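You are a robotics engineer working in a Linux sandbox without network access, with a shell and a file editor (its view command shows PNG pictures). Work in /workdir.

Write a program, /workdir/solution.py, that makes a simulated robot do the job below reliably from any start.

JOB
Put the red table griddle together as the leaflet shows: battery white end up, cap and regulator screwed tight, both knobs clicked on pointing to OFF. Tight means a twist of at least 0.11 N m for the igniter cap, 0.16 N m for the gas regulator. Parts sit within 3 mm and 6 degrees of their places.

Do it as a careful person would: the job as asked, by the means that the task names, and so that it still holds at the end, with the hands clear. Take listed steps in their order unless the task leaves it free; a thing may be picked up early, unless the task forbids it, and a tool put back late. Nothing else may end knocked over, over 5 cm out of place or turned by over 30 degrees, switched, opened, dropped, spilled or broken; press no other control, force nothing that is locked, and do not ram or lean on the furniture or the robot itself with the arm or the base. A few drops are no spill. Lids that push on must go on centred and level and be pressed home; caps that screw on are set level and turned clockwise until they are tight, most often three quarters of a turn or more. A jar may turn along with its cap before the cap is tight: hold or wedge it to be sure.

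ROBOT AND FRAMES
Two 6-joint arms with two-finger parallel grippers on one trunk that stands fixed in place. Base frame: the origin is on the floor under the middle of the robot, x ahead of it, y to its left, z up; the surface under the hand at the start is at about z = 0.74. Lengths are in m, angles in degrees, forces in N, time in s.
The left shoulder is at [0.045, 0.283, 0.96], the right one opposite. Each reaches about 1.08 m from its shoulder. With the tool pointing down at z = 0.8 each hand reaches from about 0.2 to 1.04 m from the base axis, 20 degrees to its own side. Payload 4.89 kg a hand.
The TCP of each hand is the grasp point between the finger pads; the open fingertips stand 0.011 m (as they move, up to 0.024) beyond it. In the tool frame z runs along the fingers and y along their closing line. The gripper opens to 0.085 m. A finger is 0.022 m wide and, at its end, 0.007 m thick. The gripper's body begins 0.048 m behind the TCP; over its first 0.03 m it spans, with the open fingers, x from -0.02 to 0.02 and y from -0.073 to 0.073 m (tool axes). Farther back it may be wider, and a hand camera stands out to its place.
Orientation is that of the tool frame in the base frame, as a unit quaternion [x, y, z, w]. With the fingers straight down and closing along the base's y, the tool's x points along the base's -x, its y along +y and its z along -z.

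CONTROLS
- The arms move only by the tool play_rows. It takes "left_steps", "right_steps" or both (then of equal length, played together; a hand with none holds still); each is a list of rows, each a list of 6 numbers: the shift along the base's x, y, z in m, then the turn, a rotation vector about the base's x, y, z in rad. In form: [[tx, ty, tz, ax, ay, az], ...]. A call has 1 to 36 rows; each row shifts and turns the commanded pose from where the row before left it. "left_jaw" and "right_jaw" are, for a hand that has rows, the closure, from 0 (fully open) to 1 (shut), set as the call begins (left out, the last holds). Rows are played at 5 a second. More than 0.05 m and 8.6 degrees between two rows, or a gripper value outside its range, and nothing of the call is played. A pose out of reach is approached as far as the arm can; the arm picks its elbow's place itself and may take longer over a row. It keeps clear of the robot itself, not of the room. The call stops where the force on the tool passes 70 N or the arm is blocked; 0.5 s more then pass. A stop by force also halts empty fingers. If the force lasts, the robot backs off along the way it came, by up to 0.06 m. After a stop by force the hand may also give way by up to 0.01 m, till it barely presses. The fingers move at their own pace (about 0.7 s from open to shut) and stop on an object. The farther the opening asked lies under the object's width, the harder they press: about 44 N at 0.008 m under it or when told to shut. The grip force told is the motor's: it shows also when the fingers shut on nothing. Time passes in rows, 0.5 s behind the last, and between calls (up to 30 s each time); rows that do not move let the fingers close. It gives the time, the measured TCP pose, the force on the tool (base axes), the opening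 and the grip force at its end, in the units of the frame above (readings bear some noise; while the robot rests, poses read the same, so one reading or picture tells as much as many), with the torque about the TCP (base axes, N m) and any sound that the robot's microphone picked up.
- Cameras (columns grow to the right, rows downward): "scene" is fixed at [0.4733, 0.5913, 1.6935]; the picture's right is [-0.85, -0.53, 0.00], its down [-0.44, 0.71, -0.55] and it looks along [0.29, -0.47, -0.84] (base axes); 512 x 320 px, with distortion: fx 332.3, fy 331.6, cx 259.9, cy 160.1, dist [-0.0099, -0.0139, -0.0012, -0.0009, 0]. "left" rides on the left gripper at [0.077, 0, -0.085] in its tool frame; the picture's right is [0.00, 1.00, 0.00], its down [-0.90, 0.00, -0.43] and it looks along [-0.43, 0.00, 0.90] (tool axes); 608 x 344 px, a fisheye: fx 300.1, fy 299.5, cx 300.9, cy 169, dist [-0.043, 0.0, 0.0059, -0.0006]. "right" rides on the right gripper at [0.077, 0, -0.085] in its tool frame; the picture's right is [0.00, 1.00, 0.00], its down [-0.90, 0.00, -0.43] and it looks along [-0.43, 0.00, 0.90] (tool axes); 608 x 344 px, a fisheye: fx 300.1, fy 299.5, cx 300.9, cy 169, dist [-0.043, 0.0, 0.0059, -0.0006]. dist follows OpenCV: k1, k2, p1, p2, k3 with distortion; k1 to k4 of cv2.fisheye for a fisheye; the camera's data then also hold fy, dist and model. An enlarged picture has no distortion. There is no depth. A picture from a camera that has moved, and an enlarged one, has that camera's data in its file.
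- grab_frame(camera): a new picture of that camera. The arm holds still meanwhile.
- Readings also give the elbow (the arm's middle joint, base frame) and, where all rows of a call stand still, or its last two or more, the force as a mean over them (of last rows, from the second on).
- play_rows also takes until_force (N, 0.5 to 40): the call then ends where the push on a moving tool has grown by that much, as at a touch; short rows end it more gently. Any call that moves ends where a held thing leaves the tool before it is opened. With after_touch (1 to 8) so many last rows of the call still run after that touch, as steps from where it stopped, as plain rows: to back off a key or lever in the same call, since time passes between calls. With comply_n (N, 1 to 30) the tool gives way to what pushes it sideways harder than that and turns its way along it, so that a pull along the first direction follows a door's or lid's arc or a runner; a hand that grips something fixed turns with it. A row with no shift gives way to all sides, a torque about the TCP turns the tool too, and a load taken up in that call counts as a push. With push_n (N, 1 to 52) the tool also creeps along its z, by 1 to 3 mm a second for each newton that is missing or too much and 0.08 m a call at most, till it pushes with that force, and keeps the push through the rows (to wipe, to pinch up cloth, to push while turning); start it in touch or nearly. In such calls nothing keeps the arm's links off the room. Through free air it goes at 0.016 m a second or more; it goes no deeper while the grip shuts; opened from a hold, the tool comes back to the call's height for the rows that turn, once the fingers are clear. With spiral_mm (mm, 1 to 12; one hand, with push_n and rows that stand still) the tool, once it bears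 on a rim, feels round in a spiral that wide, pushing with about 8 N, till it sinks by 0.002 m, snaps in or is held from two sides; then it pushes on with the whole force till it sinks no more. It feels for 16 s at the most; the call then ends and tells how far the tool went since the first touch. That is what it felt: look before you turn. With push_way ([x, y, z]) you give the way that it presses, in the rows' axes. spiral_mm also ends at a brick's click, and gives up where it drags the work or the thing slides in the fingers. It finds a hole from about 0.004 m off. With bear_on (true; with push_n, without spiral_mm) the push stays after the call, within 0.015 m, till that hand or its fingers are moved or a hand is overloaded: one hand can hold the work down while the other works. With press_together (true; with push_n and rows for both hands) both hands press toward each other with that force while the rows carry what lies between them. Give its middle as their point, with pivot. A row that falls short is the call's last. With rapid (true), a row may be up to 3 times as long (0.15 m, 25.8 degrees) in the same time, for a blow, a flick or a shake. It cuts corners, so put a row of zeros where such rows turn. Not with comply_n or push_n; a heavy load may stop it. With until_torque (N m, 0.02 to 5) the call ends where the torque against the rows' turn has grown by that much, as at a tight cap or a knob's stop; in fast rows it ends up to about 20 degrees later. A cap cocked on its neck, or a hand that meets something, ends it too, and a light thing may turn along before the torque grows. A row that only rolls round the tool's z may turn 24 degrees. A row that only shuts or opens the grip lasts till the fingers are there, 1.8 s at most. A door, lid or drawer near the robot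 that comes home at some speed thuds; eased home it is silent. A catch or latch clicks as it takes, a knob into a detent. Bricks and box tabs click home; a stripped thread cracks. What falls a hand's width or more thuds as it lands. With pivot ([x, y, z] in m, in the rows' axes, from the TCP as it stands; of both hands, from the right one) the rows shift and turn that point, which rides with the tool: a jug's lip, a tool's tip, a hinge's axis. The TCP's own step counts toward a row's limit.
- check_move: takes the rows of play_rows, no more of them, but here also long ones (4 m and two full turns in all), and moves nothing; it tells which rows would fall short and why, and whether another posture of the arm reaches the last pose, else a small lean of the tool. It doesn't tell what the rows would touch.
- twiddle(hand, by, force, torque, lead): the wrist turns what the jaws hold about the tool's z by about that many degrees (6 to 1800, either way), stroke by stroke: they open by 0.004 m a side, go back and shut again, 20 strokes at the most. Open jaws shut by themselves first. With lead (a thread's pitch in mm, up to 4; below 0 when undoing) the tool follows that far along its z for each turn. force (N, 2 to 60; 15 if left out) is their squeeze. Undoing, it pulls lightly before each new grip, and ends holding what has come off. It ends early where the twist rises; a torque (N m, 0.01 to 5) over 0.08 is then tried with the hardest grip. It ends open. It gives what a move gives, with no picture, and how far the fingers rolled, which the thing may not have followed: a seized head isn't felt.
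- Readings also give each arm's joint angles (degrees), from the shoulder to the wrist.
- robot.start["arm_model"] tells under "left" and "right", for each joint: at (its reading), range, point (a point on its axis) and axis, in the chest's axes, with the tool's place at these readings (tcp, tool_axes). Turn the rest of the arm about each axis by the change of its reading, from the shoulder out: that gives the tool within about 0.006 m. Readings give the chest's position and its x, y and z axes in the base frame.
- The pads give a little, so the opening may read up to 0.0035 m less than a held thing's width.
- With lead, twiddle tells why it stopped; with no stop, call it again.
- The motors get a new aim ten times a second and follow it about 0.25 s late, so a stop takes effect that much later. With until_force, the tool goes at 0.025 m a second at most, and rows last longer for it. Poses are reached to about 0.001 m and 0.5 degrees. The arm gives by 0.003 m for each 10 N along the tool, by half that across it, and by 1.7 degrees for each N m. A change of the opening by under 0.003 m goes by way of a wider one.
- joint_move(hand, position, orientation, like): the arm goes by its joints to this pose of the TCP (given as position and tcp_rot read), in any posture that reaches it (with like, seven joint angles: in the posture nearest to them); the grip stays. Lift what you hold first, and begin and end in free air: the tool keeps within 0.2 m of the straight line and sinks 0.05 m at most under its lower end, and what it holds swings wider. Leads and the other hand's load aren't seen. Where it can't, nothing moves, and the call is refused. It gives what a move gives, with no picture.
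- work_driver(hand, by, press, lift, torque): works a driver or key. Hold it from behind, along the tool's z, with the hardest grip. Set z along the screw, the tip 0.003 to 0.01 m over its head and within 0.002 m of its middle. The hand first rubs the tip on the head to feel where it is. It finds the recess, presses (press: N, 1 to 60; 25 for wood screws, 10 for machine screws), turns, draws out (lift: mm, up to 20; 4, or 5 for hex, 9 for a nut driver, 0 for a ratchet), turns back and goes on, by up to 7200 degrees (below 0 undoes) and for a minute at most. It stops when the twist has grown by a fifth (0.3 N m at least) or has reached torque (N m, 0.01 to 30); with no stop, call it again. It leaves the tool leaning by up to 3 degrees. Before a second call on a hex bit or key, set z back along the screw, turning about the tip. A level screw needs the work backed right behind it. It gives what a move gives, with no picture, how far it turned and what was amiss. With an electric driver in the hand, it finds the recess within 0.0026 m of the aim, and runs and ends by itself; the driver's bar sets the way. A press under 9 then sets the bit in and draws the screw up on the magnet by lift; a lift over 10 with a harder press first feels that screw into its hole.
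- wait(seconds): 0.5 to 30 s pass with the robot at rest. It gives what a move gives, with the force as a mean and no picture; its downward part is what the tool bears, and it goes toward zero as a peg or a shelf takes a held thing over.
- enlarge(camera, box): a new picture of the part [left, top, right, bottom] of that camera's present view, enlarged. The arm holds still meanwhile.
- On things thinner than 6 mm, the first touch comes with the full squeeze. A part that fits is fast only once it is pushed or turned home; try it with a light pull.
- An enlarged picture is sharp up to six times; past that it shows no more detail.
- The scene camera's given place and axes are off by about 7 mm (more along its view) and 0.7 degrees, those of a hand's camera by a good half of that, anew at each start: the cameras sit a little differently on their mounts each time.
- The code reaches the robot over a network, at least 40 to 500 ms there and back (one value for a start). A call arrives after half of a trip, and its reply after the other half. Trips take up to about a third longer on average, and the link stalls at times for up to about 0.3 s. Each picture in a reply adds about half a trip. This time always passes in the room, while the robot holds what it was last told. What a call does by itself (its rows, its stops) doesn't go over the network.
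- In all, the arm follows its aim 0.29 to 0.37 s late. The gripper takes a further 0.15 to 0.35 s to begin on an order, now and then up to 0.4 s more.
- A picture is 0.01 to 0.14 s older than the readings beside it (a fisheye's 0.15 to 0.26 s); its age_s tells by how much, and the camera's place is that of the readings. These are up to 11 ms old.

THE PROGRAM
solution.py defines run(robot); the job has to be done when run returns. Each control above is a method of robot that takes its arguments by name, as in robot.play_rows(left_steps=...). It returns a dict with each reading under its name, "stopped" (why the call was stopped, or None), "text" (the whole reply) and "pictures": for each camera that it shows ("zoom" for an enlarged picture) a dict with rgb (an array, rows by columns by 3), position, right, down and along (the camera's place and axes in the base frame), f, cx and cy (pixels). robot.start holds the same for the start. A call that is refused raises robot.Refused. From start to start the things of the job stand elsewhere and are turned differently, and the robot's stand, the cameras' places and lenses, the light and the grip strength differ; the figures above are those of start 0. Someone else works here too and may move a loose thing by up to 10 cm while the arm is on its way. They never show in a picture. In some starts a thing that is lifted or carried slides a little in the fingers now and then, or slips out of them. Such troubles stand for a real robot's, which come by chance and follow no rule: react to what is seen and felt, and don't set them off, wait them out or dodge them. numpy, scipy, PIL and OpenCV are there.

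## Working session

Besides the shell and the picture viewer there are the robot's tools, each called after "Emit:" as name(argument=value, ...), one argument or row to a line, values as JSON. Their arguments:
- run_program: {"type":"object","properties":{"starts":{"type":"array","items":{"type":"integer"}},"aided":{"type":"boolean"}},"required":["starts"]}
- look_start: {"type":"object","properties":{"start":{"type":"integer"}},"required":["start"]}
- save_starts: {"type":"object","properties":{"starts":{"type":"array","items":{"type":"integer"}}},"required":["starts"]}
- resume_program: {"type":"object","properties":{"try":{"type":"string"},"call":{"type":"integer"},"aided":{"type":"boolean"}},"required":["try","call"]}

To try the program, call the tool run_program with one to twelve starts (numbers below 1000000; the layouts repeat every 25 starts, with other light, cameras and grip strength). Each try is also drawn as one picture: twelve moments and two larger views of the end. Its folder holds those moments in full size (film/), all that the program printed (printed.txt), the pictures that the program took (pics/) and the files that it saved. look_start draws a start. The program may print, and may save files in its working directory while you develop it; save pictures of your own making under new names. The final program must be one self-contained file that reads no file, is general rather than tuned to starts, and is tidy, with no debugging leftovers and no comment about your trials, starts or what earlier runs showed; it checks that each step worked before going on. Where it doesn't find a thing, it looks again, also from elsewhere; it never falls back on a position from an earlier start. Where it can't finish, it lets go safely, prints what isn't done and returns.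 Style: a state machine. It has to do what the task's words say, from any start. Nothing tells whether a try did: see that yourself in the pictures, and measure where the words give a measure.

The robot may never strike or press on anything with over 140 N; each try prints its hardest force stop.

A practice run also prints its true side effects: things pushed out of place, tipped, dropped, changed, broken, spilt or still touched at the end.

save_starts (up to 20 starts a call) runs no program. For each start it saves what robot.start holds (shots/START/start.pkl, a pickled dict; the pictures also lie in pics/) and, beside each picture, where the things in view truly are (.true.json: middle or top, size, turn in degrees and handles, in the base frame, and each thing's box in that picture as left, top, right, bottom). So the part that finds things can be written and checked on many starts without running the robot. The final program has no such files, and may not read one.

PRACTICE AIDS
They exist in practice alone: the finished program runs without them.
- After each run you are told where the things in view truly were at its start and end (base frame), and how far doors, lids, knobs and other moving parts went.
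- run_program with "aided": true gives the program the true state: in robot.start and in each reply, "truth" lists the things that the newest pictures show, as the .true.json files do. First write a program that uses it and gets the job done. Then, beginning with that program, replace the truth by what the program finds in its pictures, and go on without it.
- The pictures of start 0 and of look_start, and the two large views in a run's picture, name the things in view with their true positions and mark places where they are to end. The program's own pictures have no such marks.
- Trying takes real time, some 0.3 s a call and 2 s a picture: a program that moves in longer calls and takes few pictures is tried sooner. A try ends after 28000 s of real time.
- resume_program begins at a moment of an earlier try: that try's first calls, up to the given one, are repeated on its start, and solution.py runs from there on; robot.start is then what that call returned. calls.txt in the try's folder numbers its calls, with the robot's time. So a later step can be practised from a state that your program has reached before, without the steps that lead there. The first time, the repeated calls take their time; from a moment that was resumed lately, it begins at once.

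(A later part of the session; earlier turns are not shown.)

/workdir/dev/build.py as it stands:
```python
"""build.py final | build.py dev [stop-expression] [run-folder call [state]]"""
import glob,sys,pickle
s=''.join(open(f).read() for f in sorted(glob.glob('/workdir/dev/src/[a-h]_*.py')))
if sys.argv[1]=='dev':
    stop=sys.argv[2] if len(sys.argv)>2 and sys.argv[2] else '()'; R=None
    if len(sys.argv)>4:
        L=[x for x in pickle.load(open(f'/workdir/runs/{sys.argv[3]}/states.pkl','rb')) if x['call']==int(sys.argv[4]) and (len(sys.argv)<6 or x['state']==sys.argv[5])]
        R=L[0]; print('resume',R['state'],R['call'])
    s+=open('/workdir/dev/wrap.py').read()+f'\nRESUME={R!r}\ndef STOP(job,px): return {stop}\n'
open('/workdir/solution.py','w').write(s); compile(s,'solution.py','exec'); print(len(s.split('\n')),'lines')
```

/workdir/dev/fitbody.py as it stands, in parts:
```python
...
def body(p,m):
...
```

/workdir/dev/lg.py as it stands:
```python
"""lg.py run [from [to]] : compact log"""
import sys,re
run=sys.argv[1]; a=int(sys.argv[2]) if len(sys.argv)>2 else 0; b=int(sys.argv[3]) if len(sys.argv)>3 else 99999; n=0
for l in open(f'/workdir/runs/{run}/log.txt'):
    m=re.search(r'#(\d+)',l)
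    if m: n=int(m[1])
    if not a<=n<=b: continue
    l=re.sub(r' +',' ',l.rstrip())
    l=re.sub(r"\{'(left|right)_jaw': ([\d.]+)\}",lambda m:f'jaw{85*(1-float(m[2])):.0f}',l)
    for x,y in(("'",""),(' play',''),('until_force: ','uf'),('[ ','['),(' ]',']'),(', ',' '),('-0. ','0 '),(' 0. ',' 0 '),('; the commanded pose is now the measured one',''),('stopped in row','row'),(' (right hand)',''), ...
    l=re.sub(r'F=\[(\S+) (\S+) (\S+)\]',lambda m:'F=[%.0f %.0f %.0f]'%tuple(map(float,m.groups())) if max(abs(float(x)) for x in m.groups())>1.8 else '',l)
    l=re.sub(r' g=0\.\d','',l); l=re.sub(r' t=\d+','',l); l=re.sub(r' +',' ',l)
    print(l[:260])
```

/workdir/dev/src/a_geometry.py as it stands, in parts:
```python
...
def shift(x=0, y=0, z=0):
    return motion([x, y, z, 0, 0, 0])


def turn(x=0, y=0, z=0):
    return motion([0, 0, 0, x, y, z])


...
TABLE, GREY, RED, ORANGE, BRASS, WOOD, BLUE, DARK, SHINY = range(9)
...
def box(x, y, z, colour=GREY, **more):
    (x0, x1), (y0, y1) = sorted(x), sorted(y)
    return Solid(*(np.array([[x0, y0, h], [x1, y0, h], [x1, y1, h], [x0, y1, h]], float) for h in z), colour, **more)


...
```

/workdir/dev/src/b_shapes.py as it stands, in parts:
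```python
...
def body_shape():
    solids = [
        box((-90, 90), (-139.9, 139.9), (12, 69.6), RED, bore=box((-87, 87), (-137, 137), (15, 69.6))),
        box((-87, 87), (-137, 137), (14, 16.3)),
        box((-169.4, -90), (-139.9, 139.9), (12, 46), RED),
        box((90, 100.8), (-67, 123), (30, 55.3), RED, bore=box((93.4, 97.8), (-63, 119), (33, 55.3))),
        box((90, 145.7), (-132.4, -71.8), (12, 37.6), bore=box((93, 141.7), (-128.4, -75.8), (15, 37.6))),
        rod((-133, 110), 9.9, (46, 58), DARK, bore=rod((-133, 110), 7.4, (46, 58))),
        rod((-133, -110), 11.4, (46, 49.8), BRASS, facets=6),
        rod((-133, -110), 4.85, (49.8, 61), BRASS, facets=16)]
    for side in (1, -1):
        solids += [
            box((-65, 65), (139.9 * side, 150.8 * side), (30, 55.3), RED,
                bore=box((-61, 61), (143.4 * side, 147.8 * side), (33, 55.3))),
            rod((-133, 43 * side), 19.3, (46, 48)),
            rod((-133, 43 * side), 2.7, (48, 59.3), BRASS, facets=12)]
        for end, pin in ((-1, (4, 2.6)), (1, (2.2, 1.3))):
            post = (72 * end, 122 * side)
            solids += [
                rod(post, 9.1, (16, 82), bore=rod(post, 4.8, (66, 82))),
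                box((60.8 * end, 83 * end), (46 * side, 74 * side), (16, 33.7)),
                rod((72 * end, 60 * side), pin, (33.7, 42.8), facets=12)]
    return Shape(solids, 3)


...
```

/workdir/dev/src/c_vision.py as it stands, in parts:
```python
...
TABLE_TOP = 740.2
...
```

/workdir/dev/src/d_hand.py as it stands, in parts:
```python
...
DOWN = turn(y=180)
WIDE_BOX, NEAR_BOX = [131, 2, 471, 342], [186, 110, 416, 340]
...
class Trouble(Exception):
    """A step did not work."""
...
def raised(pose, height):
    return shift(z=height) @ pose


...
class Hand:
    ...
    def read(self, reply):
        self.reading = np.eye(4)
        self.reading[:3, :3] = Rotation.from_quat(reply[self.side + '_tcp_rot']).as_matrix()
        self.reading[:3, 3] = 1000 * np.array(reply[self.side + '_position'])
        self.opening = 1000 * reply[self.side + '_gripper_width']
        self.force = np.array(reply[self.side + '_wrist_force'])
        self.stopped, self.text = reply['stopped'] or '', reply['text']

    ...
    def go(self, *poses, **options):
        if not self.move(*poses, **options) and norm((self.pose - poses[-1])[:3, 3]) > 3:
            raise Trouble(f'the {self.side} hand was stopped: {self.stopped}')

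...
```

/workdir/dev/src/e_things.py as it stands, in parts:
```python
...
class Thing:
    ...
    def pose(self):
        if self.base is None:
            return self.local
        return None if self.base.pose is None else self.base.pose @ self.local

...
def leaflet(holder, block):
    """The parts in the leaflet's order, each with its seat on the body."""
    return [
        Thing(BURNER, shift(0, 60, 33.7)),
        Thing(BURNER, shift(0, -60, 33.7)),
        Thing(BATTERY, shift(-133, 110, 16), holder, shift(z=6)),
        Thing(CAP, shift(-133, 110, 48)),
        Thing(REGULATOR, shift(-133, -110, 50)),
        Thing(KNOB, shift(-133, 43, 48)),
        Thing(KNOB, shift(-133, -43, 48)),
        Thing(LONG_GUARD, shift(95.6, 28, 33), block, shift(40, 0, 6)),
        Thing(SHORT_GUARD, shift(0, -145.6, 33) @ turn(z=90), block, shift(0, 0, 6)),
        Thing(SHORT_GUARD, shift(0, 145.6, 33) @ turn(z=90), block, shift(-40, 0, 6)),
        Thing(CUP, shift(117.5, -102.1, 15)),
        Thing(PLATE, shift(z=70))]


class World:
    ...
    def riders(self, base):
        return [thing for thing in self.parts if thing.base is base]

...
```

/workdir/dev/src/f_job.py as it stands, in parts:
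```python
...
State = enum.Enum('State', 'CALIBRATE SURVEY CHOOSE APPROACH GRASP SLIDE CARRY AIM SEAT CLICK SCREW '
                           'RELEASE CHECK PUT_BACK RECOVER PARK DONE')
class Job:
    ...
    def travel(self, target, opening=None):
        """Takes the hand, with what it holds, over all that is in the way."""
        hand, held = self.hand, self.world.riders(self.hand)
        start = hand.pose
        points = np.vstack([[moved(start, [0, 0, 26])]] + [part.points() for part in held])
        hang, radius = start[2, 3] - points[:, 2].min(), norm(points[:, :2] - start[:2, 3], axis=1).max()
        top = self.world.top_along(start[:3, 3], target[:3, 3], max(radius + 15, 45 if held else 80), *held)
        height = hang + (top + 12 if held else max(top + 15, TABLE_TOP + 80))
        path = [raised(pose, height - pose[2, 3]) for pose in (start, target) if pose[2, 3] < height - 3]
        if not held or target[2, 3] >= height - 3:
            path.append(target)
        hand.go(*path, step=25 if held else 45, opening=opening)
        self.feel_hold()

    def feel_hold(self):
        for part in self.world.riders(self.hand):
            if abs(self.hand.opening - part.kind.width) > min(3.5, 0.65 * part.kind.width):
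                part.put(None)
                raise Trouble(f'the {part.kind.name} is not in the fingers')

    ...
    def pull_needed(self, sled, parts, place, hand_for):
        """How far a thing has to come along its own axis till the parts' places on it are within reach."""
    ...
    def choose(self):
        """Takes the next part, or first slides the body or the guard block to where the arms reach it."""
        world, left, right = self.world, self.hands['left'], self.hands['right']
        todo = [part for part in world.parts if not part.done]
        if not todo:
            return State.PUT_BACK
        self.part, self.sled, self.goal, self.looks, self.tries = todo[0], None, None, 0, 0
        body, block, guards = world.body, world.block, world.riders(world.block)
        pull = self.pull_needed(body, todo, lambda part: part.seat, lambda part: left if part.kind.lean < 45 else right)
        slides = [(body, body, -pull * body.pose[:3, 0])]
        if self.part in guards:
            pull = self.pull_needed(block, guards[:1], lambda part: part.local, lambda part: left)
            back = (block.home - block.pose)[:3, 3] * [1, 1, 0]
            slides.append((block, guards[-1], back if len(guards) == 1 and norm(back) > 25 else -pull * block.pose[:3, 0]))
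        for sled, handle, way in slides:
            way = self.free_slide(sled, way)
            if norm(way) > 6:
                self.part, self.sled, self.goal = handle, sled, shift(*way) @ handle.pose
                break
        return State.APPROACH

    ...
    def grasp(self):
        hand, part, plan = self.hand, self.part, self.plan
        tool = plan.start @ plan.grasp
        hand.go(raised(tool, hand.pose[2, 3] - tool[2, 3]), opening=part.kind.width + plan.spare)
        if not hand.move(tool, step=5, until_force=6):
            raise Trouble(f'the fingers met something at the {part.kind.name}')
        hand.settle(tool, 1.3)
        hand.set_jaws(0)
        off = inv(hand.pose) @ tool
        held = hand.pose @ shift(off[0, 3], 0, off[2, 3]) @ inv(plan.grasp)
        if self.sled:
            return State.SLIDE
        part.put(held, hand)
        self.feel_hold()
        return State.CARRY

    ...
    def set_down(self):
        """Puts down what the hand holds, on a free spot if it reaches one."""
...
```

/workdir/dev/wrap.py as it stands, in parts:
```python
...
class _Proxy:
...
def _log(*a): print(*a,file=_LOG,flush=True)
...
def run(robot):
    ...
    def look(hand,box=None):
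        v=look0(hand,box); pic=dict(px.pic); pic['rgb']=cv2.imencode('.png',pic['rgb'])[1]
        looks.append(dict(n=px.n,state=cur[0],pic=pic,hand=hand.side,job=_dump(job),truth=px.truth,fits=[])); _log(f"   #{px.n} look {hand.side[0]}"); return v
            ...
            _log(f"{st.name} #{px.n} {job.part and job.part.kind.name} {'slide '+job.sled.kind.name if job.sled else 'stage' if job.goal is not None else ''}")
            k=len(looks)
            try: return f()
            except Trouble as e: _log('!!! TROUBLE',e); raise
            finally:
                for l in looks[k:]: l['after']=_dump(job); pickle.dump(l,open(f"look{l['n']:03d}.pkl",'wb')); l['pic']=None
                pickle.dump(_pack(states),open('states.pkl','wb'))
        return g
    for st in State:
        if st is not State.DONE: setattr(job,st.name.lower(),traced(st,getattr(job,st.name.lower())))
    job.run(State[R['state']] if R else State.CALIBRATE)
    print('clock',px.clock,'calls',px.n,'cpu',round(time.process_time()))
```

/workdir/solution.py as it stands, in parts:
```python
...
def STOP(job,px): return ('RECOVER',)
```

View /workdir/pics/v.png

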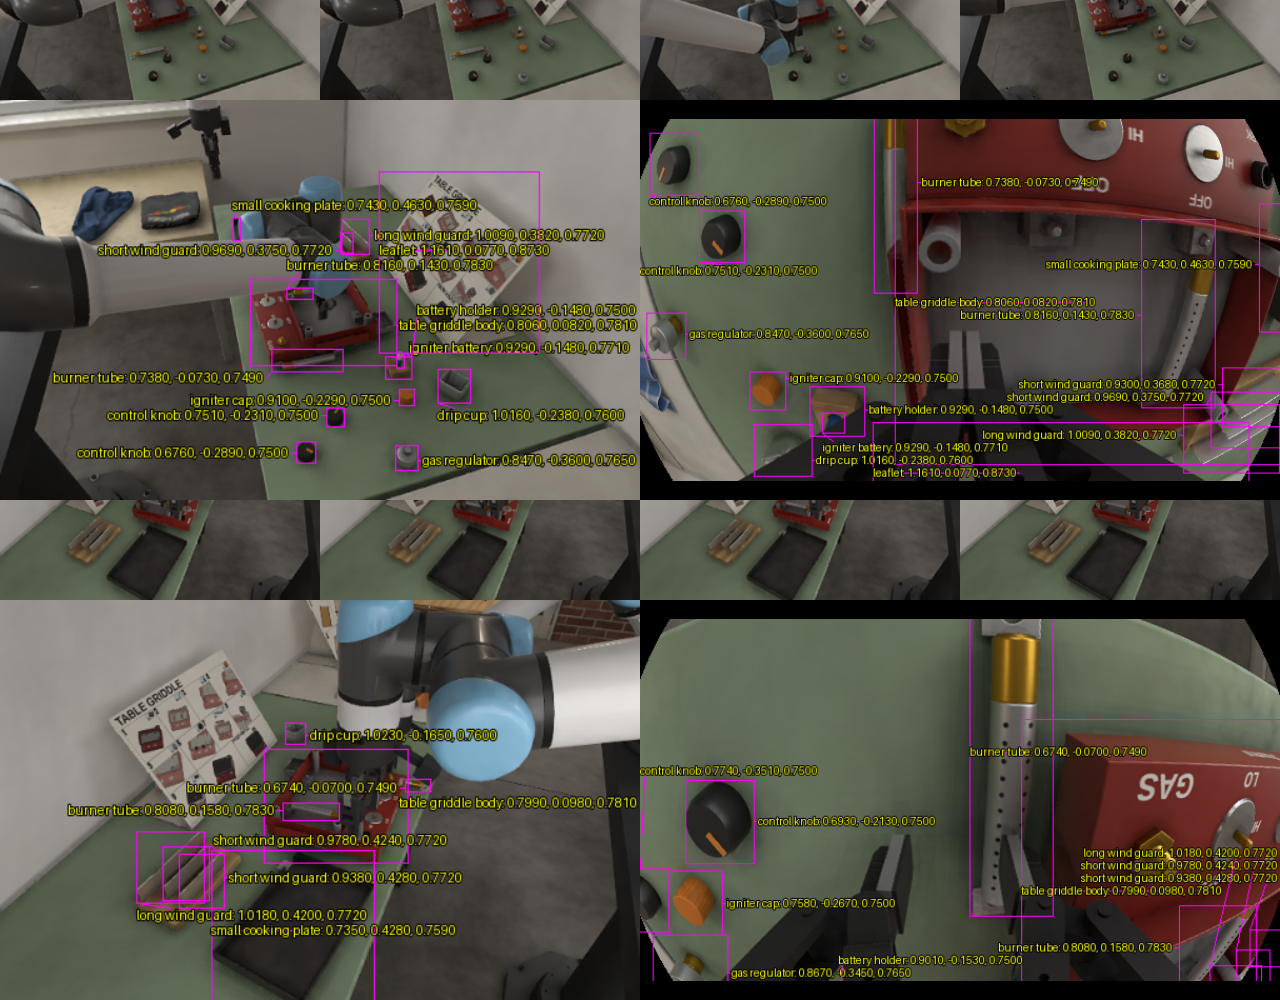

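```bash
cd /workdir/dev; python - <<'E'
p='src/b_shapes.py'; s=open(p).read()
s=s.replace("box((90, 100.8), (-67, 123), (30, 55.3), RED, bore=box((93.4, 97.8), (-63, 119), (33, 55.3)))","box((90, 101), (-59.6, 129.6), (30, 55.3), RED, bore=box((93.5, 97.9), (-55.7, 125.7), (33, 55.3)))")
s=s.replace("box((-65, 65), (139.9 * side, 150.8 * side), (30, 55.3), RED,\n                bore=box((-61, 61), (143.4 * side, 147.8 * side), (33, 55.3)))","box((-64.6, 64.6), (139.9 * side, 151 * side), (30, 55.3), RED,\n                bore=box((-60.7, 60.7), (143.5 * side, 147.9 * side), (33, 55.3)))")
open(p,'w').write(s)
p='src/e_things.py'; s=open(p).read()
s=s.replace("shift(95.6, 28, 33)","shift(95.7, 35, 33)").replace("145.6","145.7")
open(p,'w').write(s)
p='src/f_job.py'; s=open(p).read()
s=s.replace("""        pull = self.pull_needed(body, todo, lambda part: part.seat, lambda part: left if part.kind.lean < 45 else right)
        slides = [(body, body, -pull * body.pose[:3, 0])]
""","""        side = lambda part: left if part.kind.lean < 45 else right
        pull = self.pull_needed(body, todo[:1], lambda part: part.seat, side)
        slides = [(body, body, -(pull and self.pull_needed(body, todo, lambda part: part.seat, side) + 4) * body.pose[:3, 0])]
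""")
s=s.replace("""        hand.go(*path, step=25 if held else 45, opening=opening)
        self.feel_hold()
""","""        try:
            hand.go(*path, step=25 if held else 45, opening=opening)
        finally:
            self.feel_hold()
""")
s=s.replace("""            raise Trouble(f'the fingers met something at the {part.kind.name}')
        hand.settle""","""            hand.go(raised(hand.pose, 70), step=15)
            self.looks = 0
            return State.APPROACH
        hand.settle""")
open(p,'w').write(s)
p='wrap.py'; s=open(p).read()
s=s.replace("""    for st in State:
        if st is not State.DONE: setattr""","""    if 'SKIP' in STOP(job,px):
        def skip():
            h=job.hand; p=job.part; at=h.pose[:3,3].copy(); lost=p.pose is None
            if W.riders(h): job.set_down()
            h.go(raised(h.pose,max(0,TABLE_TOP+150-h.pose[2,3])),opening=h.opening+9,step=15)
            if lost:
                for dx,yaw in((0,0),(-20,50),(-20,-50)):
                    T=shift(min(at[0]+dx,860),at[1],TABLE_TOP+200)@turn(z=yaw)@DOWN
                    job.travel(T,85); h.look(WIDE_BOX)
                _log('TRUTH',[(t['name'],t['centre'],t.get('size'),t['yaw']) for t in px.truth or [] if p.kind.name.split()[-1] in t['name']])
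            print('SKIPPED',p.kind.name,px.n); p.done=True
            return State.CHOOSE
        job.recover=skip
    for st in State:
        if st is not State.DONE: setattr""")
open(p,'w').write(s)
E
python build.py dev "('SKIP',)"
```

```text
1405 lines
```

Emit:
run_program(
  starts=[0,1,2,3,4,5,6,7],
  aided=true,
)

```text
start 0: the program ran to its end; ended at 907 s after 289 calls; force stops 0; side effects: none; picture: runs/016_start0/film.png
truly, at the start (base frame, m): table griddle body middle [0.84, 0.076, 0.781], turned -87.0 degrees; burner tube middle [0.78, -0.115, 0.749], turned -90.0 degrees; burner tube middle [0.774, -0.185, 0.749], turned -92.0 degrees; igniter battery middle [0.899, -0.192, 0.771], turned -94.0 degrees; short wind guard middle [0.886, 0.366, 0.772], turned -93.0 degrees; short wind guard middle [0.926, 0.364, 0.772], turned -93.0 degrees; long wind guard middle [0.966, 0.361, 0.772], turned -93.0 degrees; drip cup middle [1.0, -0.214, 0.76], turned -90.0 degrees; small cooking plate middle [0.736, 0.441, 0.759], turned -93.0 degrees; control knob middle [0.787, -0.248, 0.75], turned -86.0 degrees; control knob middle [0.731, -0.345, 0.75], turned -88.0 degrees; igniter cap middle [0.94, -0.247, 0.75], turned -98.0 degrees; gas regulator middle [0.937, -0.323, 0.765], turned -85.0 degrees; battery holder middle [0.899, -0.192, 0.75], turned -94.0 degrees; orange napkin middle [0.725, -0.641, 0.746]
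truly, at the end (base frame, m): table griddle body middle [0.806, 0.078, 0.781], turned -86.0 degrees; burner tube middle [0.821, 0.02, 0.783], turned -86.0 degrees; burner tube middle [0.815, 0.139, 0.783], turned -87.0 degrees; igniter battery middle [0.679, 0.181, 0.781], turned -79.0 degrees; short wind guard middle [0.809, 0.224, 0.8], turned 3.0 degrees; short wind guard middle [0.828, -0.067, 0.8], turned 4.0 degrees; long wind guard middle [0.91, 0.12, 0.8], turned -86.0 degrees; drip cup middle [0.657, -0.141, 0.76], turned -85.0 degrees; small cooking plate middle [0.828, 0.08, 0.827], turned -86.0 degrees; control knob middle [0.688, 0.028, 0.798], turned -87.0 degrees; control knob middle [0.683, 0.114, 0.798], turned -82.0 degrees; igniter cap middle [0.678, 0.18, 0.798], turned -119.0 degrees; gas regulator middle [0.692, -0.039, 0.815], turned -80.0 degrees; orange napkin middle [0.725, -0.641, 0.746]; guard block middle [0.908, 0.366, 0.75], turned -93.0 degrees
SEAT: the drip cup does not go onto its seat
SKIPPED drip cup 270
The griddle is put together.
clock 906.5 calls 289 cpu 83

start 1: the program ran to its end; ended at 835 s after 279 calls; force stops 0; side effects: none; picture: runs/016_start1/film.png
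truly, at the start (base frame, m): table griddle body middle [0.856, 0.089, 0.781], turned -92.0 degrees; burner tube middle [0.738, -0.109, 0.749], turned -94.0 degrees; burner tube middle [0.695, -0.167, 0.749], turned -89.0 degrees; igniter battery middle [0.89, -0.148, 0.771], turned -122.0 degrees; short wind guard middle [0.92, 0.394, 0.772], turned -81.0 degrees; short wind guard middle [0.959, 0.401, 0.772], turned -81.0 degrees; long wind guard middle [0.999, 0.407, 0.772], turned -81.0 degrees; drip cup middle [0.909, -0.303, 0.76], turned -84.0 degrees; small cooking plate middle [0.752, 0.426, 0.759], turned -89.0 degrees; control knob middle [0.747, -0.235, 0.75], turned -56.0 degrees; control knob middle [0.715, -0.314, 0.75], turned -154.0 degrees; igniter cap middle [0.864, -0.237, 0.75], turned -62.0 degrees; gas regulator middle [0.843, -0.34, 0.765], turned -73.0 degrees; battery holder middle [0.89, -0.148, 0.75], turned -122.0 degrees
truly, at the end (base frame, m): table griddle body middle [0.816, 0.091, 0.781], turned -91.0 degrees; burner tube middle [0.738, -0.109, 0.749], turned -94.0 degrees; burner tube middle [0.828, 0.151, 0.783], turned -92.0 degrees; igniter battery middle [0.698, 0.205, 0.781], turned -122.0 degrees; short wind guard middle [0.83, 0.237, 0.8], turned -1.0 degrees; short wind guard middle [0.823, -0.054, 0.8], turned -2.0 degrees; long wind guard middle [0.925, 0.124, 0.8], turned -91.0 degrees; drip cup middle [0.657, -0.12, 0.768], turned -70.0 degrees; small cooking plate middle [0.752, 0.426, 0.759], turned -89.0 degrees; control knob middle [0.694, 0.051, 0.798], turned -91.0 degrees; control knob middle [0.696, 0.137, 0.798], turned -89.0 degrees; igniter cap middle [0.698, 0.204, 0.798], turned -95.0 degrees;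 gas regulator middle [0.692, -0.016, 0.815], turned -71.0 degrees; orange napkin middle [0.725, -0.641, 0.746]; guard block middle [0.958, 0.401, 0.75], turned -81.0 degrees
APPROACH: no way to take the burner tube
SKIPPED burner tube 32
SEAT: the drip cup does not go onto its seat
SKIPPED drip cup 268
APPROACH: the cooking plate is not where it was
SKIPPED cooking plate 272
The griddle is put together.
clock 834.6 calls 279 cpu 88

start 2: the program ran to its end; ended at 789 s after 296 calls; force stops 0; side effects: none; picture: runs/016_start2/film.png
truly, at the start (base frame, m): table griddle body middle [0.875, 0.084, 0.781], turned -88.0 degrees; burner tube middle [0.774, -0.122, 0.749], turned -94.0 degrees; burner tube middle [0.69, -0.175, 0.749], turned -90.0 degrees; igniter battery middle [0.929, -0.148, 0.771], turned -93.0 degrees; short wind guard middle [0.93, 0.368, 0.772], turned -80.0 degrees; short wind guard middle [0.969, 0.375, 0.772], turned -80.0 degrees; long wind guard middle [1.009, 0.382, 0.772], turned -80.0 degrees; drip cup middle [1.016, -0.238, 0.76], turned -59.0 degrees; small cooking plate middle [0.743, 0.463, 0.759], turned -92.0 degrees; control knob middle [0.751, -0.231, 0.75], turned -48.0 degrees; control knob middle [0.676, -0.289, 0.75], turned -137.0 degrees; igniter cap middle [0.91, -0.229, 0.75], turned -88.0 degrees; gas regulator middle [0.847, -0.36, 0.765], turned -89.0 degrees; guard block middle [0.969, 0.375, 0.75], turned -80.0 degrees
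truly, at the end (base frame, m): table griddle body middle [0.86, 0.084, 0.781], turned -89.0 degrees; burner tube middle [0.872, 0.025, 0.783], turned -89.0 degrees; burner tube middle [0.869, 0.144, 0.783], turned -88.0 degrees; igniter battery middle [0.737, 0.192, 0.781], turned -80.0 degrees; short wind guard middle [0.925, 0.381, 0.772], turned -81.0 degrees; short wind guard middle [0.874, -0.061, 0.8], turned 1.0 degrees; long wind guard middle [0.967, 0.123, 0.8], turned -89.0 degrees; drip cup middle [0.686, -0.128, 0.76], turned -109.0 degrees; small cooking plate middle [0.799, 0.39, 0.759], turned -94.0 degrees; control knob middle [0.738, 0.124, 0.798], turned -86.0 degrees; control knob middle [0.739, 0.039, 0.798], turned -93.0 degrees; igniter cap middle [0.736, 0.192, 0.798], turned -117.0 degrees; gas regulator middle [0.741, -0.028, 0.815], turned -85.0 degrees; orange napkin middle [0.725, -0.641, 0.746]
CARRY: the short guard is not in the fingers
SKIPPED short guard 229
SEAT: the drip cup does not go onto its seat
SKIPPED drip cup 275
CARRY: the cooking plate is not in the fingers
SKIPPED cooking plate 289
The griddle is put together.
clock 788.6 calls 296 cpu 99

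start 3: the program ran to its end; ended at 949 s after 301 calls; force stops 0; side effects: none; picture: runs/016_start3/film.png
truly, at the start (base frame, m): table griddle body middle [0.859, 0.101, 0.781], turned -87.0 degrees; burner tube middle [0.727, -0.089, 0.749], turned -87.0 degrees; burner tube middle [0.72, -0.152, 0.749], turned -93.0 degrees; igniter battery middle [0.901, -0.153, 0.771], turned -66.0 degrees; short wind guard middle [0.938, 0.428, 0.772], turned -96.0 degrees; short wind guard middle [0.978, 0.424, 0.772], turned -96.0 degrees; long wind guard middle [1.018, 0.42, 0.772], turned -96.0 degrees; drip cup middle [1.023, -0.165, 0.76], turned -100.0 degrees; small cooking plate middle [0.735, 0.428, 0.759], turned -97.0 degrees; control knob middle [0.693, -0.213, 0.75], turned -56.0 degrees; control knob middle [0.774, -0.351, 0.75], turned -113.0 degrees; igniter cap middle [0.758, -0.267, 0.75], turned -115.0 degrees; gas regulator middle [0.867, -0.345, 0.765], turned -95.0 degrees; battery holder middle [0.901, -0.153, 0.75], turned -66.0 degrees
truly, at the end (base frame, m): table griddle body middle [0.8, 0.099, 0.781], turned -86.0 degrees; burner tube middle [0.808, 0.159, 0.783], turned -86.0 degrees; burner tube middle [0.722, -0.165, 0.749], turned -96.0 degrees; igniter battery middle [0.673, 0.202, 0.781], turned -64.0 degrees; short wind guard middle [0.803, 0.246, 0.8], turned 4.0 degrees; short wind guard middle [0.82, -0.045, 0.8], turned 4.0 degrees; long wind guard middle [0.957, 0.146, 0.741], turned 95.0 degrees; drip cup middle [0.66, -0.122, 0.762], turned -86.0 degrees; small cooking plate middle [0.735, 0.428, 0.759], turned -97.0 degrees; control knob middle [0.682, 0.049, 0.798], turned -91.0 degrees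; control knob middle [0.867, -0.354, 0.75], turned -108.0 degrees; igniter cap middle [0.673, 0.201, 0.798], turned -139.0 degrees; gas regulator middle [0.686, -0.018, 0.815], turned -88.0 degrees; orange napkin middle [0.725, -0.641, 0.746]
CARRY: the burner tube is not in the fingers
SKIPPED burner tube 47
GRASP: the knob is not in the fingers
SKIPPED knob 129
SEAT: the long guard does not go onto its seat
SKIPPED long guard 202
SEAT: the drip cup does not go onto its seat
SKIPPED drip cup 292
APPROACH: no way to take the cooking plate
SKIPPED cooking plate 293
The griddle is put together.
clock 949.1 calls 301 cpu 94

start 4: the program ran to its end; ended at 798 s after 265 calls; force stops 0; side effects: none; picture: runs/016_start4/film.png
truly, at the start (base frame, m): table griddle body middle [0.779, 0.079, 0.781], turned -87.0 degrees; burner tube middle [0.804, -0.118, 0.749], turned -94.0 degrees; burner tube middle [0.74, -0.182, 0.749], turned -90.0 degrees; igniter battery middle [0.94, -0.173, 0.771], turned -90.0 degrees; short wind guard middle [0.92, 0.435, 0.772], turned -106.0 degrees; short wind guard middle [0.958, 0.424, 0.772], turned -106.0 degrees; long wind guard middle [0.996, 0.413, 0.772], turned -106.0 degrees; drip cup middle [0.976, -0.279, 0.76], turned -109.0 degrees; small cooking plate middle [0.748, 0.407, 0.759], turned -89.0 degrees; control knob middle [0.674, -0.261, 0.75], turned -69.0 degrees; control knob middle [0.735, -0.33, 0.75], turned -85.0 degrees; igniter cap middle [0.872, -0.171, 0.75], turned -69.0 degrees; gas regulator middle [0.897, -0.312, 0.765], turned -97.0 degrees
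truly, at the end (base frame, m): table griddle body middle [0.778, 0.079, 0.781], turned -87.0 degrees; burner tube middle [0.794, 0.02, 0.783], turned -87.0 degrees; burner tube middle [0.787, 0.139, 0.783], turned -87.0 degrees; igniter battery middle [0.652, 0.183, 0.781], turned -77.0 degrees; short wind guard middle [0.782, 0.224, 0.8], turned -177.0 degrees; short wind guard middle [0.797, -0.066, 0.8], turned -177.0 degrees; long wind guard middle [0.883, 0.12, 0.8], turned -87.0 degrees; drip cup middle [0.657, -0.139, 0.76], turned -86.0 degrees; small cooking plate middle [0.748, 0.407, 0.759], turned -89.0 degrees; control knob middle [0.66, 0.03, 0.798], turned -79.0 degrees; control knob middle [0.655, 0.115, 0.798], turned -86.0 degrees; igniter cap middle [0.652, 0.182, 0.798], turned -93.0 degrees; gas regulator middle [0.663, -0.037, 0.815], turned -92.0 degrees; orange napkin middle [0.725, -0.641, 0.746]; guard block middle [0.958, 0.422, 0.75], turned -106.0 degrees
SEAT: the drip cup does not go onto its seat
SKIPPED drip cup 260
APPROACH: the cooking plate is not where it was
SKIPPED cooking plate 264
The griddle is put together.
clock 797.5 calls 265 cpu 112

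start 5: the program ran to its end; ended at 653 s after 221 calls; force stops 0; side effects: none; picture: runs/016_start5/film.png
truly, at the start (base frame, m): table griddle body middle [0.799, 0.092, 0.781], turned -91.0 degrees; burner tube middle [0.763, -0.119, 0.749], turned -89.0 degrees; burner tube middle [0.758, -0.172, 0.749], turned -89.0 degrees; igniter battery middle [0.907, -0.187, 0.771], turned -94.0 degrees; short wind guard middle [0.922, 0.411, 0.772], turned -103.0 degrees; short wind guard middle [0.961, 0.403, 0.772], turned -103.0 degrees; long wind guard middle [1.001, 0.394, 0.772], turned -103.0 degrees; drip cup middle [0.999, -0.168, 0.76], turned -73.0 degrees; small cooking plate middle [0.74, 0.437, 0.759], turned -92.0 degrees; control knob middle [0.755, -0.24, 0.75], turned -38.0 degrees; control knob middle [0.643, -0.231, 0.75], turned -110.0 degrees; igniter cap middle [0.848, -0.24, 0.75], turned -113.0 degrees; gas regulator middle [0.862, -0.324, 0.765], turned -107.0 degrees; battery holder middle [0.907, -0.187, 0.75], turned -94.0 degrees
truly, at the end (base frame, m): table griddle body middle [0.798, 0.092, 0.781], turned -91.0 degrees; burner tube middle [0.81, 0.153, 0.783], turned -91.0 degrees; burner tube middle [0.809, 0.032, 0.783], turned -91.0 degrees; igniter battery middle [0.678, 0.205, 0.781], turned -90.0 degrees; short wind guard middle [0.811, 0.238, 0.8], turned -1.0 degrees; short wind guard middle [0.808, -0.052, 0.8], turned -1.0 degrees; long wind guard middle [0.905, 0.126, 0.8], turned 89.0 degrees; drip cup middle [0.999, -0.168, 0.76], turned -73.0 degrees; small cooking plate middle [0.74, 0.437, 0.759], turned -92.0 degrees; control knob middle [0.678, 0.137, 0.798], turned -97.0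 degrees; control knob middle [0.676, 0.051, 0.798], turned -88.0 degrees; igniter cap middle [0.679, 0.204, 0.798], turned -144.0 degrees; gas regulator middle [0.676, -0.016, 0.815], turned -107.0 degrees; orange napkin middle [0.725, -0.641, 0.746]; guard block middle [0.961, 0.4, 0.75], turned -103.0 degrees
APPROACH: the drip cup is not where it was
SKIPPED drip cup 216
APPROACH: the cooking plate is not where it was
SKIPPED cooking plate 220
The griddle is put together.
clock 653.0 calls 221 cpu 131

start 6: the program ran to its end; ended at 771 s after 251 calls; force stops 0; side effects: none; picture: runs/016_start6/film.png
truly, at the start (base frame, m): table griddle body middle [0.882, 0.077, 0.781], turned -89.0 degrees; burner tube middle [0.784, -0.111, 0.749], turned -94.0 degrees; burner tube middle [0.703, -0.165, 0.749], turned -91.0 degrees; igniter battery middle [0.919, -0.153, 0.771], turned -71.0 degrees; short wind guard middle [0.946, 0.4, 0.772], turned -86.0 degrees; short wind guard middle [0.986, 0.403, 0.772], turned -86.0 degrees; long wind guard middle [1.026, 0.406, 0.772], turned -86.0 degrees; drip cup middle [0.921, -0.227, 0.76], turned -92.0 degrees; small cooking plate middle [0.749, 0.431, 0.759], turned -88.0 degrees; control knob middle [0.65, -0.25, 0.75], turned -91.0 degrees; control knob middle [0.709, -0.356, 0.75], turned -122.0 degrees; igniter cap middle [0.823, -0.182, 0.75], turned -111.0 degrees; gas regulator middle [0.843, -0.34, 0.765], turned -117.0 degrees; orange napkin middle [0.725, -0.641, 0.746]; battery holder middle [0.919, -0.153, 0.75], turned -71.0 degrees; blue tea towel middle [0.922, -0.641, 0.749]
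truly, at the end (base frame, m): table griddle body middle [0.812, 0.079, 0.781], turned -89.0 degrees; burner tube middle [0.823, 0.139, 0.783], turned -89.0 degrees; burner tube middle [0.825, 0.02, 0.783], turned -89.0 degrees; igniter battery middle [0.69, 0.188, 0.781], turned -73.0 degrees; short wind guard middle [0.821, 0.225, 0.8], turned 1.0 degrees; short wind guard middle [0.826, -0.066, 0.8], turned 1.0 degrees; long wind guard middle [0.92, 0.116, 0.8], turned -89.0 degrees; drip cup middle [0.869, -0.245, 0.76], turned -94.0 degrees; small cooking plate middle [0.835, 0.08, 0.827], turned -89.0 degrees; control knob middle [0.692, 0.034, 0.798], turned -94.0 degrees; control knob middle [0.691, 0.12, 0.798], turned -87.0 degrees; igniter cap middle [0.69, 0.187, 0.798], turned -142.0 degrees; gas regulator middle [0.693, -0.033, 0.815], turned -113.0 degrees; orange napkin middle [0.725, -0.641, 0.746]
GRASP: the drip cup is not in the fingers
SKIPPED drip cup 228
The griddle is put together.
clock 771.1 calls 251 cpu 100

start 7: the program ran to its end; ended at 773 s after 265 calls; force stops 0; side effects: none; picture: runs/016_start7/film.png
truly, at the start (base frame, m): table griddle body middle [0.81, 0.092, 0.781], turned -91.0 degrees; burner tube middle [0.738, -0.124, 0.749], turned -88.0 degrees; burner tube middle [0.747, -0.169, 0.749], turned -90.0 degrees; igniter battery middle [0.893, -0.109, 0.771], turned -101.0 degrees; short wind guard middle [0.896, 0.438, 0.772], turned -87.0 degrees; short wind guard middle [0.936, 0.44, 0.772], turned -87.0 degrees; long wind guard middle [0.976, 0.442, 0.772], turned -87.0 degrees; drip cup middle [0.983, -0.269, 0.76], turned -71.0 degrees; small cooking plate middle [0.727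, 0.44, 0.759], turned -91.0 degrees; control knob middle [0.778, -0.251, 0.75], turned -43.0 degrees; control knob middle [0.657, -0.265, 0.75], turned -135.0 degrees; igniter cap middle [0.894, -0.194, 0.75], turned -109.0 degrees; gas regulator middle [0.903, -0.351, 0.765], turned -78.0 degrees
truly, at the end (base frame, m): table griddle body middle [0.81, 0.092, 0.781], turned -91.0 degrees; burner tube middle [0.821, 0.031, 0.783], turned -90.0 degrees; burner tube middle [0.823, 0.152, 0.783], turned -91.0 degrees; igniter battery middle [0.69, 0.204, 0.781], turned -100.0 degrees; short wind guard middle [0.824, 0.236, 0.8], turned -1.0 degrees; short wind guard middle [0.821, -0.053, 0.8], turned -1.0 degrees; long wind guard middle [0.919, 0.126, 0.8], turned -91.0 degrees; drip cup middle [0.663, -0.122, 0.76], turned -90.0 degrees; small cooking plate middle [0.727, 0.44, 0.759], turned -91.0 degrees; control knob middle [0.69, 0.136, 0.798], turned -90.0 degrees; control knob middle [0.689, 0.05, 0.798], turned -87.0 degrees; igniter cap middle [0.691, 0.203, 0.798], turned -143.0 degrees; gas regulator middle [0.688, -0.017, 0.815], turned -76.0 degrees; orange napkin middle [0.725, -0.641, 0.746]; guard block middle [0.911, 0.438, 0.75], turned -87.0 degrees
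SEAT: the drip cup does not go onto its seat
SKIPPED drip cup 260
APPROACH: the cooking plate is not where it was
SKIPPED cooking plate 264
The griddle is put together.
clock 772.4 calls 265 cpu 86
```

```bash
cd /workdir/dev; python lg.py 016_start0 222 246; echo ...; python lg.py 016_start0 270 | cut -c1-170
```

```text
 #222 l n=2 p=[808.5 224.6 855.1] w=12.1
 #223 l n=1 jaw60 p=[808.6 224.1 883.6] w=60.0
CHECK #223 short guard
 #224 look l
 fit body sup=0.90 d=[-0.2 -0.3 0 0 0 -0.] at [818.2 78. 740.4 0 0 3.5]
 fit short guard sup=0.82 d=[-0.1 0 0.2 0 0.3 -0.2] at [809.3 223.4 773.5 -0.3 0.3 93.3]
CHOOSE #224 short guard
APPROACH #224 drip cup
 #225 l n=7 p=[618.5 401. 1040.9] w=60.0
 #226 r n=11 jaw60 p=[994.7 -238.4 849.4] w=60.4
 #227 look r
 search drip cup reach=12 merit=0.61 at [1002.7 -211.1 740.2 0 0 72.] [0.9 2.1 0 0 0 76.4] 0.4s
APPROACH #227 drip cup
 #228 r n=18 jaw60 p=[990.3 -234.1 846.3] w=60.4 [right hand out of reach approached as far as the arm can: row 4 (row 4: joint 3 at its end (1 is at the shoulder); short by 0.003 m and 6.0 degrees)]
 #229 look r
 search drip cup reach=12 merit=0.84 at [1000.5 -212.5 740.2 0 0 179.5] [-2. 1.7 0 0 0 107.5] 0.5s
APPROACH #229 drip cup stage
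GRASP #229 drip cup
 #230 r n=4 jaw23 p=[994.6 -238.9 846.2] w=23.2
 #231 r n=11 {uf6} p=[994.9 -237.4 792.6] w=23.2
 #232 r n=1 jaw0 p=[994.9 -237.1 793.3] F=[-0 0 3] w=3.2 g=38.6
CARRY #232 drip cup
 #233 r n=14 p=[939.1 -43.2 887.5] w=2.8 g=39.0
AIM #233 drip cup
 #234 look r
 fit drip cup sup=0.70 d=[0.6 -0.9 0.3 -1.4 -1. -0.1] at [944.2 -18.9 834.9 -1.8 -1.2 3.2]
 fit body sup=0.91 d=[1. 1.8 0 0 0 0.] at [819.1 79.9 740.3 0 0 3.5]
SEAT #234 drip cup
 #235 r n=1 p=[938.7 -40.8 887.8] w=2.8 g=38.5
 #236 r n=11 {uf6} p=[938.9 -40. 834.8] w=2.8 g=38.4
 #237 r n=1 p=[938.6 -41.5 833.9] w=2.8 g=39.3
 #238 r n=1 p=[938.7 -40. 833.1] w=2.8 g=38.9
 #239 r n=1 p=[938.7 -40.3 833.1] w=2.8 g=38.1
 #240 r n=1 p=[938.7 -40.3 833.] w=2.8 g=38.7
 #241 r n=15 {uf4} p=[938.5 -42. 819.4] w=2.8 g=39.1 ["row 11: the force on the tool changed by as much as was asked; the commanded pose now lies on the rows line as far along as "]
 #242 r n=4 {push_n: 8 spiral_mm: 3 } p=[938.4 -40.9 818.6] F=[-8 2 8] w=3.4 g=38.4 [the right tool went since the first touch: [-0.0001 0.001 -0.0004]]
 #243 r n=3 p=[940.1 -42.3 840.6] w=2.9 g=38.9
AIM #243 drip cup
 #244 look r
 fit drip cup sup=0.78 d=[1.3 -0.9 -1.1 -1.3 -0.1 -0.7] at [946.9 -16.7 787.6 -0.9 -0.7 -0.6]
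 fit body sup=0.90 d=[-0.4 0.3 0 0 0 0.1] at [818.7 80.1 740.3 0 0 3.6]
SEAT #244 drip cup
 #245 r n=1 p=[937.9 -41. 840.5] w=2.9 g=38.3
 #246 r n=2 {uf6} p=[938.7 -42.2 834.8] w=2.9 g=38.6
...
 #270 r n=4 jaw70 p=[654.1 -167.3 891.1] w=70.5
CHOOSE #270 drip cup
APPROACH #270 cooking plate
 #271 r n=7 p=[619.4 -403.3 1041.4] w=70.5
 #272 l n=14 jaw60 p=[813.4 438.4 845.8] w=60.0
 #273 look l
 search cooking plate reach=49 merit=0.64 at [724.3 440.7 740.2 0 0 -3.2] [-1.2 -1.3 0 0 0 0.1] 0.3s
APPROACH #273 cooking plate
GRASP #273 cooking plate
 #274 l n=1 jaw23 p=[812.8 438.7 846.2] w=23.3
 #275 l n=13 {uf6} p=[813.1 438.9 787.3] w=23.3
 #276 l n=1 jaw0 p=[812.6 438.5 787.5] w=3.7 g=40.4
CARRY #276 cooking plate
 #277 l n=21 p=[908.3 88.9 887.8] F=[1 -0 -7] w=4.2 g=40.1
AIM #277 cooking plate
 #278 look l
 fit cooking plate sup=0.79 d=[1.1 -0.2 -3.4 0 -2. 0.1] at [821.1 80.9 837.6 0.2 -1.8 3.5]
 fit body sup=0.87 d=[-1. -1.5 0 0 0 0.] at [818.1 78.4 740.2 0 0 3.6]
SEAT #278 cooking plate
 #279 l n=1 p=[908.3 85.9 887.5] F=[-0 -1 -7] w=4.2 g=41.0
 #280 l n=4 {uf6} p=[905.7 87.8 873.4] F=[0 1 -6] w=4.2 g=40.5
 #281 l n=1 p=[906.8 87.4 872.7] F=[0 -1 -7] w=4.2 g=39.9
 #282 l n=1 p=[906.4 86.1 872.9] F=[0 1 -6] w=4.2 g=40.1
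 #283 l n=1 p=[906.5 86.7 872.1] F=[1 0 -6] w=4.2 g=40.2
 #284 l n=9 {uf4} p=[907. 86.8 856.] F=[-0 0 -6] w=4.2 g=40.1 ["row 9: the force on the tool changed by as much as was asked; the commanded pose now lies on the rows line
RELEASE #284 cooking plate
 #285 l n=1 jaw12 p=[905.6 86.3 856.3] w=12.2
 #286 l n=2 p=[905.9 86.3 878.3] w=12.2
 #287 l n=1 jaw60 p=[905.4 86.5 906.3] w=60.4
CHECK #287 cooking plate
 #288 look l
 fit body sup=0.71 d=[-0.2 -0.4 0 0 0 0.] at [817.9 78. 740.2 0 0 3.6]
 fit cooking plate sup=0.88 d=[-0.1 0.4 -0.9 1.1 -0.2 -0.3] at [817.7 78.4 809.3 1. -0.2 3.4]
CHOOSE #288 cooking plate
PUT_BACK #288 cooking plate
PARK #288 cooking plate
 #289 l n=13 p=[620.9 400.2 1038.6] w=60.7
```

```bash
cd /workdir/dev; for a in "2 226 229" "2 286 289" "3 44 47" "3 124 129" "3 170 202" "6 224 228"; do set -- $a; echo "== $a"; python lg.py 016_start$1 $2 $3 | cut -c1-150 | grep -v 'n=1 p='; done; grep -h TRUTH ../runs/016*/log.txt | cut -c1-330
```

```text
== 2 226 229
 #226 l n=7 jaw85 p=[859.1 369.3 940.] w=84.8
 #227 look l
 #228 l n=14 jaw85 p=[858.4 369.3 940.3] w=84.8
 #229 look l
TRUTH [(short wind guard [0.925 0.381 0.772] [0.12 0.003 0.052] -81.0) (short wind guard [0.819 -0.062 0.8] [0.12 0.003 0.052] 2.0) (long wind guard [
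CHOOSE #229 short guard
APPROACH #229 drip cup
== 2 286 289
 #286 l n=7 jaw85 p=[823.3 346.5 940.] w=85.1
 #287 look l
 #288 l n=14 jaw85 p=[823.3 344.1 940.2] w=85.1
 #289 look l
TRUTH [(small cooking plate [0.799 0.39 0.759] [0.276 0.202 0.038] -94.0)]
CHOOSE #289 cooking plate
PUT_BACK #289 cooking plate
== 3 44 47
 #44 r n=7 jaw85 p=[737. -98.3 941.1] w=85.2
 #45 look r
 #46 r n=14 jaw85 p=[738. -98. 940.9] w=85.2
 #47 look r
TRUTH [(burner tube [0.867 0.161 0.783] [0.024 0.166 0.018] -87.0) (burner tube [0.723 -0.158 0.749] [0.024 0.166 0.018] -101.0)]
CHOOSE #47 burner tube
APPROACH #47 battery
== 3 124 129
 #124 r n=2 jaw85 p=[773.9 -349.1 940.9] w=85.3
 #125 look r
 #126 r n=7 jaw85 p=[755.1 -351.8 940.7] w=85.3
 #127 look r
 #128 r n=14 jaw85 p=[756. -349.3 941.3] w=85.3
 #129 look r
TRUTH [(control knob [0.693 -0.213 0.75] [0.036 0.034 0.02] -56.0) (control knob [0.867 -0.354 0.75] [0.036 0.034 0.02] -108.0)]
CHOOSE #129 knob
APPROACH #129 knob
== 3 170 202
 #170 l n=4 p=[899.2 141.8 869.7] F=[2 0 -2] w=3.0 g=30.0
AIM #170 long guard
 #171 look l
 fit long guard sup=0.91 d=[-0.3 1. -0.1 1.2 0.4 0.2] at [898.7 138.5 805.5 0.1 -2. -176.6]
 fit body sup=0.85 d=[-0.1 -0.2 0 0 0 -0.] at [811. 99.6 740. 0 0.1 3.3]
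SEAT #171 long guard
 #173 l n=2 {uf6} p=[905.8 141.8 861.8] w=2.7 g=30.0
 #178 l n=15 {uf4} p=[905.2 141.7 841.8] w=2.7 g=29.9 ["row 14: the force on the tool changed by as much as was asked; the commanded pose now lies on 
 #179 l n=4 {push_n: 8 spiral_mm: 3 } p=[905.4 142.7 841.4] F=[-2 -10 7] w=3.2 g=29.7 [the left tool went since the first touch: [0.0007 0.0014 -0.000
 #180 l n=4 p=[906. 149. 869.4] w=2.8 g=29.9
AIM #180 long guard
 #181 look l
 fit long guard sup=0.99 d=[-0.3 0.8 0.2 0.9 0.3 -0.2] at [905.8 146.2 806.2 0.4 -1.2 -174.]
 fit body sup=0.84 d=[0.1 0.8 0.1 0 0 0.3] at [811.1 100.3 740.1 0 0.1 3.5]
SEAT #181 long guard
 #183 l n=2 {uf6} p=[905.1 142.5 861.8] w=2.8 g=30.4
 #188 l n=15 {uf4} p=[906.2 143.2 858.6] F=[0 2 1] w=2.8 g=29.7 ["row 5: the force on the tool changed by as much as was asked; the commanded pose now
 #189 l n=4 {push_n: 8 spiral_mm: 3 } p=[906. 143.5 841.2] w=2.8 g=30.3 [the left tool went since the first touch: [0.0 -0.0007 -0.0157] row 4: it san
 #190 l n=4 p=[905.8 143.3 873.7] w=2.8 g=30.3
AIM #190 long guard
 #191 look l
 fit long guard sup=0.97 d=[0 -0.3 0.3 -0.1 0 0.] at [904.7 143. 809.9 -0.3 1.7 -176.7]
 fit body sup=0.90 d=[-0.1 0.2 0 0. 0 0.] at [811. 100.5 740.1 0 0.1 3.6]
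SEAT #191 long guard
 #193 l n=3 {uf6} p=[905.2 142.2 863.1] w=2.8 g=29.8
 #195 l n=15 {uf4} p=[906.1 143.1 858.7] w=2.8 g=29.8 ["row 4: the force on the tool changed by as much as was asked; the commanded pose now lies on t
 #196 l n=4 {push_n: 8 spiral_mm: 3 } p=[908.5 142. 840.3] F=[-7 7 8] w=4.0 g=30.7 [the left tool went since the first touch: [0.0024 -0.0006 -0.0008]
 #197 l n=4 p=[911. 140.2 870.6] w=2.7 g=29.8
!!! TROUBLE the long guard does not go onto its seat
RECOVER #197 long guard
 #198 l n=24 {uf5} p=[910.5 140. 863.4] w=2.7 g=30.0 ["row 6: the force on the tool changed by as much as was asked; the commanded pose now lies on th
 #199 l n=1 jaw12 p=[910.6 140.2 863.7] w=11.8
 #200 l n=2 p=[910.3 140. 882.9] w=11.8
 #201 l n=1 jaw60 p=[910.9 139.8 911.6] w=60.4
 #202 l n=1 jaw70 p=[910.9 139.8 911.5] w=69.4
CHOOSE #202 long guard
APPROACH #202 short guard
== 6 224 228
 #224 look r
 #225 r n=7 jaw85 p=[858.8 -251.8 940.9] w=85.2
 #226 look r
 #227 r n=14 jaw85 p=[858.8 -251.8 940.8] w=85.2
 #228 look r
TRUTH [(drip cup [0.869 -0.245 0.76] [0.052 0.046 0.04] -94.0)]
CHOOSE #228 drip cup
APPROACH #228 cooking plate
TRUTH [('short wind guard', [0.925, 0.381, 0.772], [0.12, 0.003, 0.052], -81.0), ('short wind guard', [0.819, -0.062, 0.8], [0.12, 0.003, 0.052], 2.0), ('long wind guard', [0.908, 0.122, 0.8], [0.18, 0.003, 0.052], -88.0), ('guard block', [0.967, 0.387, 0.75], [0.2, 0.11, 0.02], -81.0)]
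TRUTH [('small cooking plate', [0.799, 0.39, 0.759], [0.276, 0.202, 0.038], -94.0)]
TRUTH [('burner tube', [0.867, 0.161, 0.783], [0.024, 0.166, 0.018], -87.0), ('burner tube', [0.723, -0.158, 0.749], [0.024, 0.166, 0.018], -101.0)]
TRUTH [('control knob', [0.693, -0.213, 0.75], [0.036, 0.034, 0.02], -56.0), ('control knob', [0.867, -0.354, 0.75], [0.036, 0.034, 0.02], -108.0)]
TRUTH [('drip cup', [0.869, -0.245, 0.76], [0.052, 0.046, 0.04], -94.0)]
```

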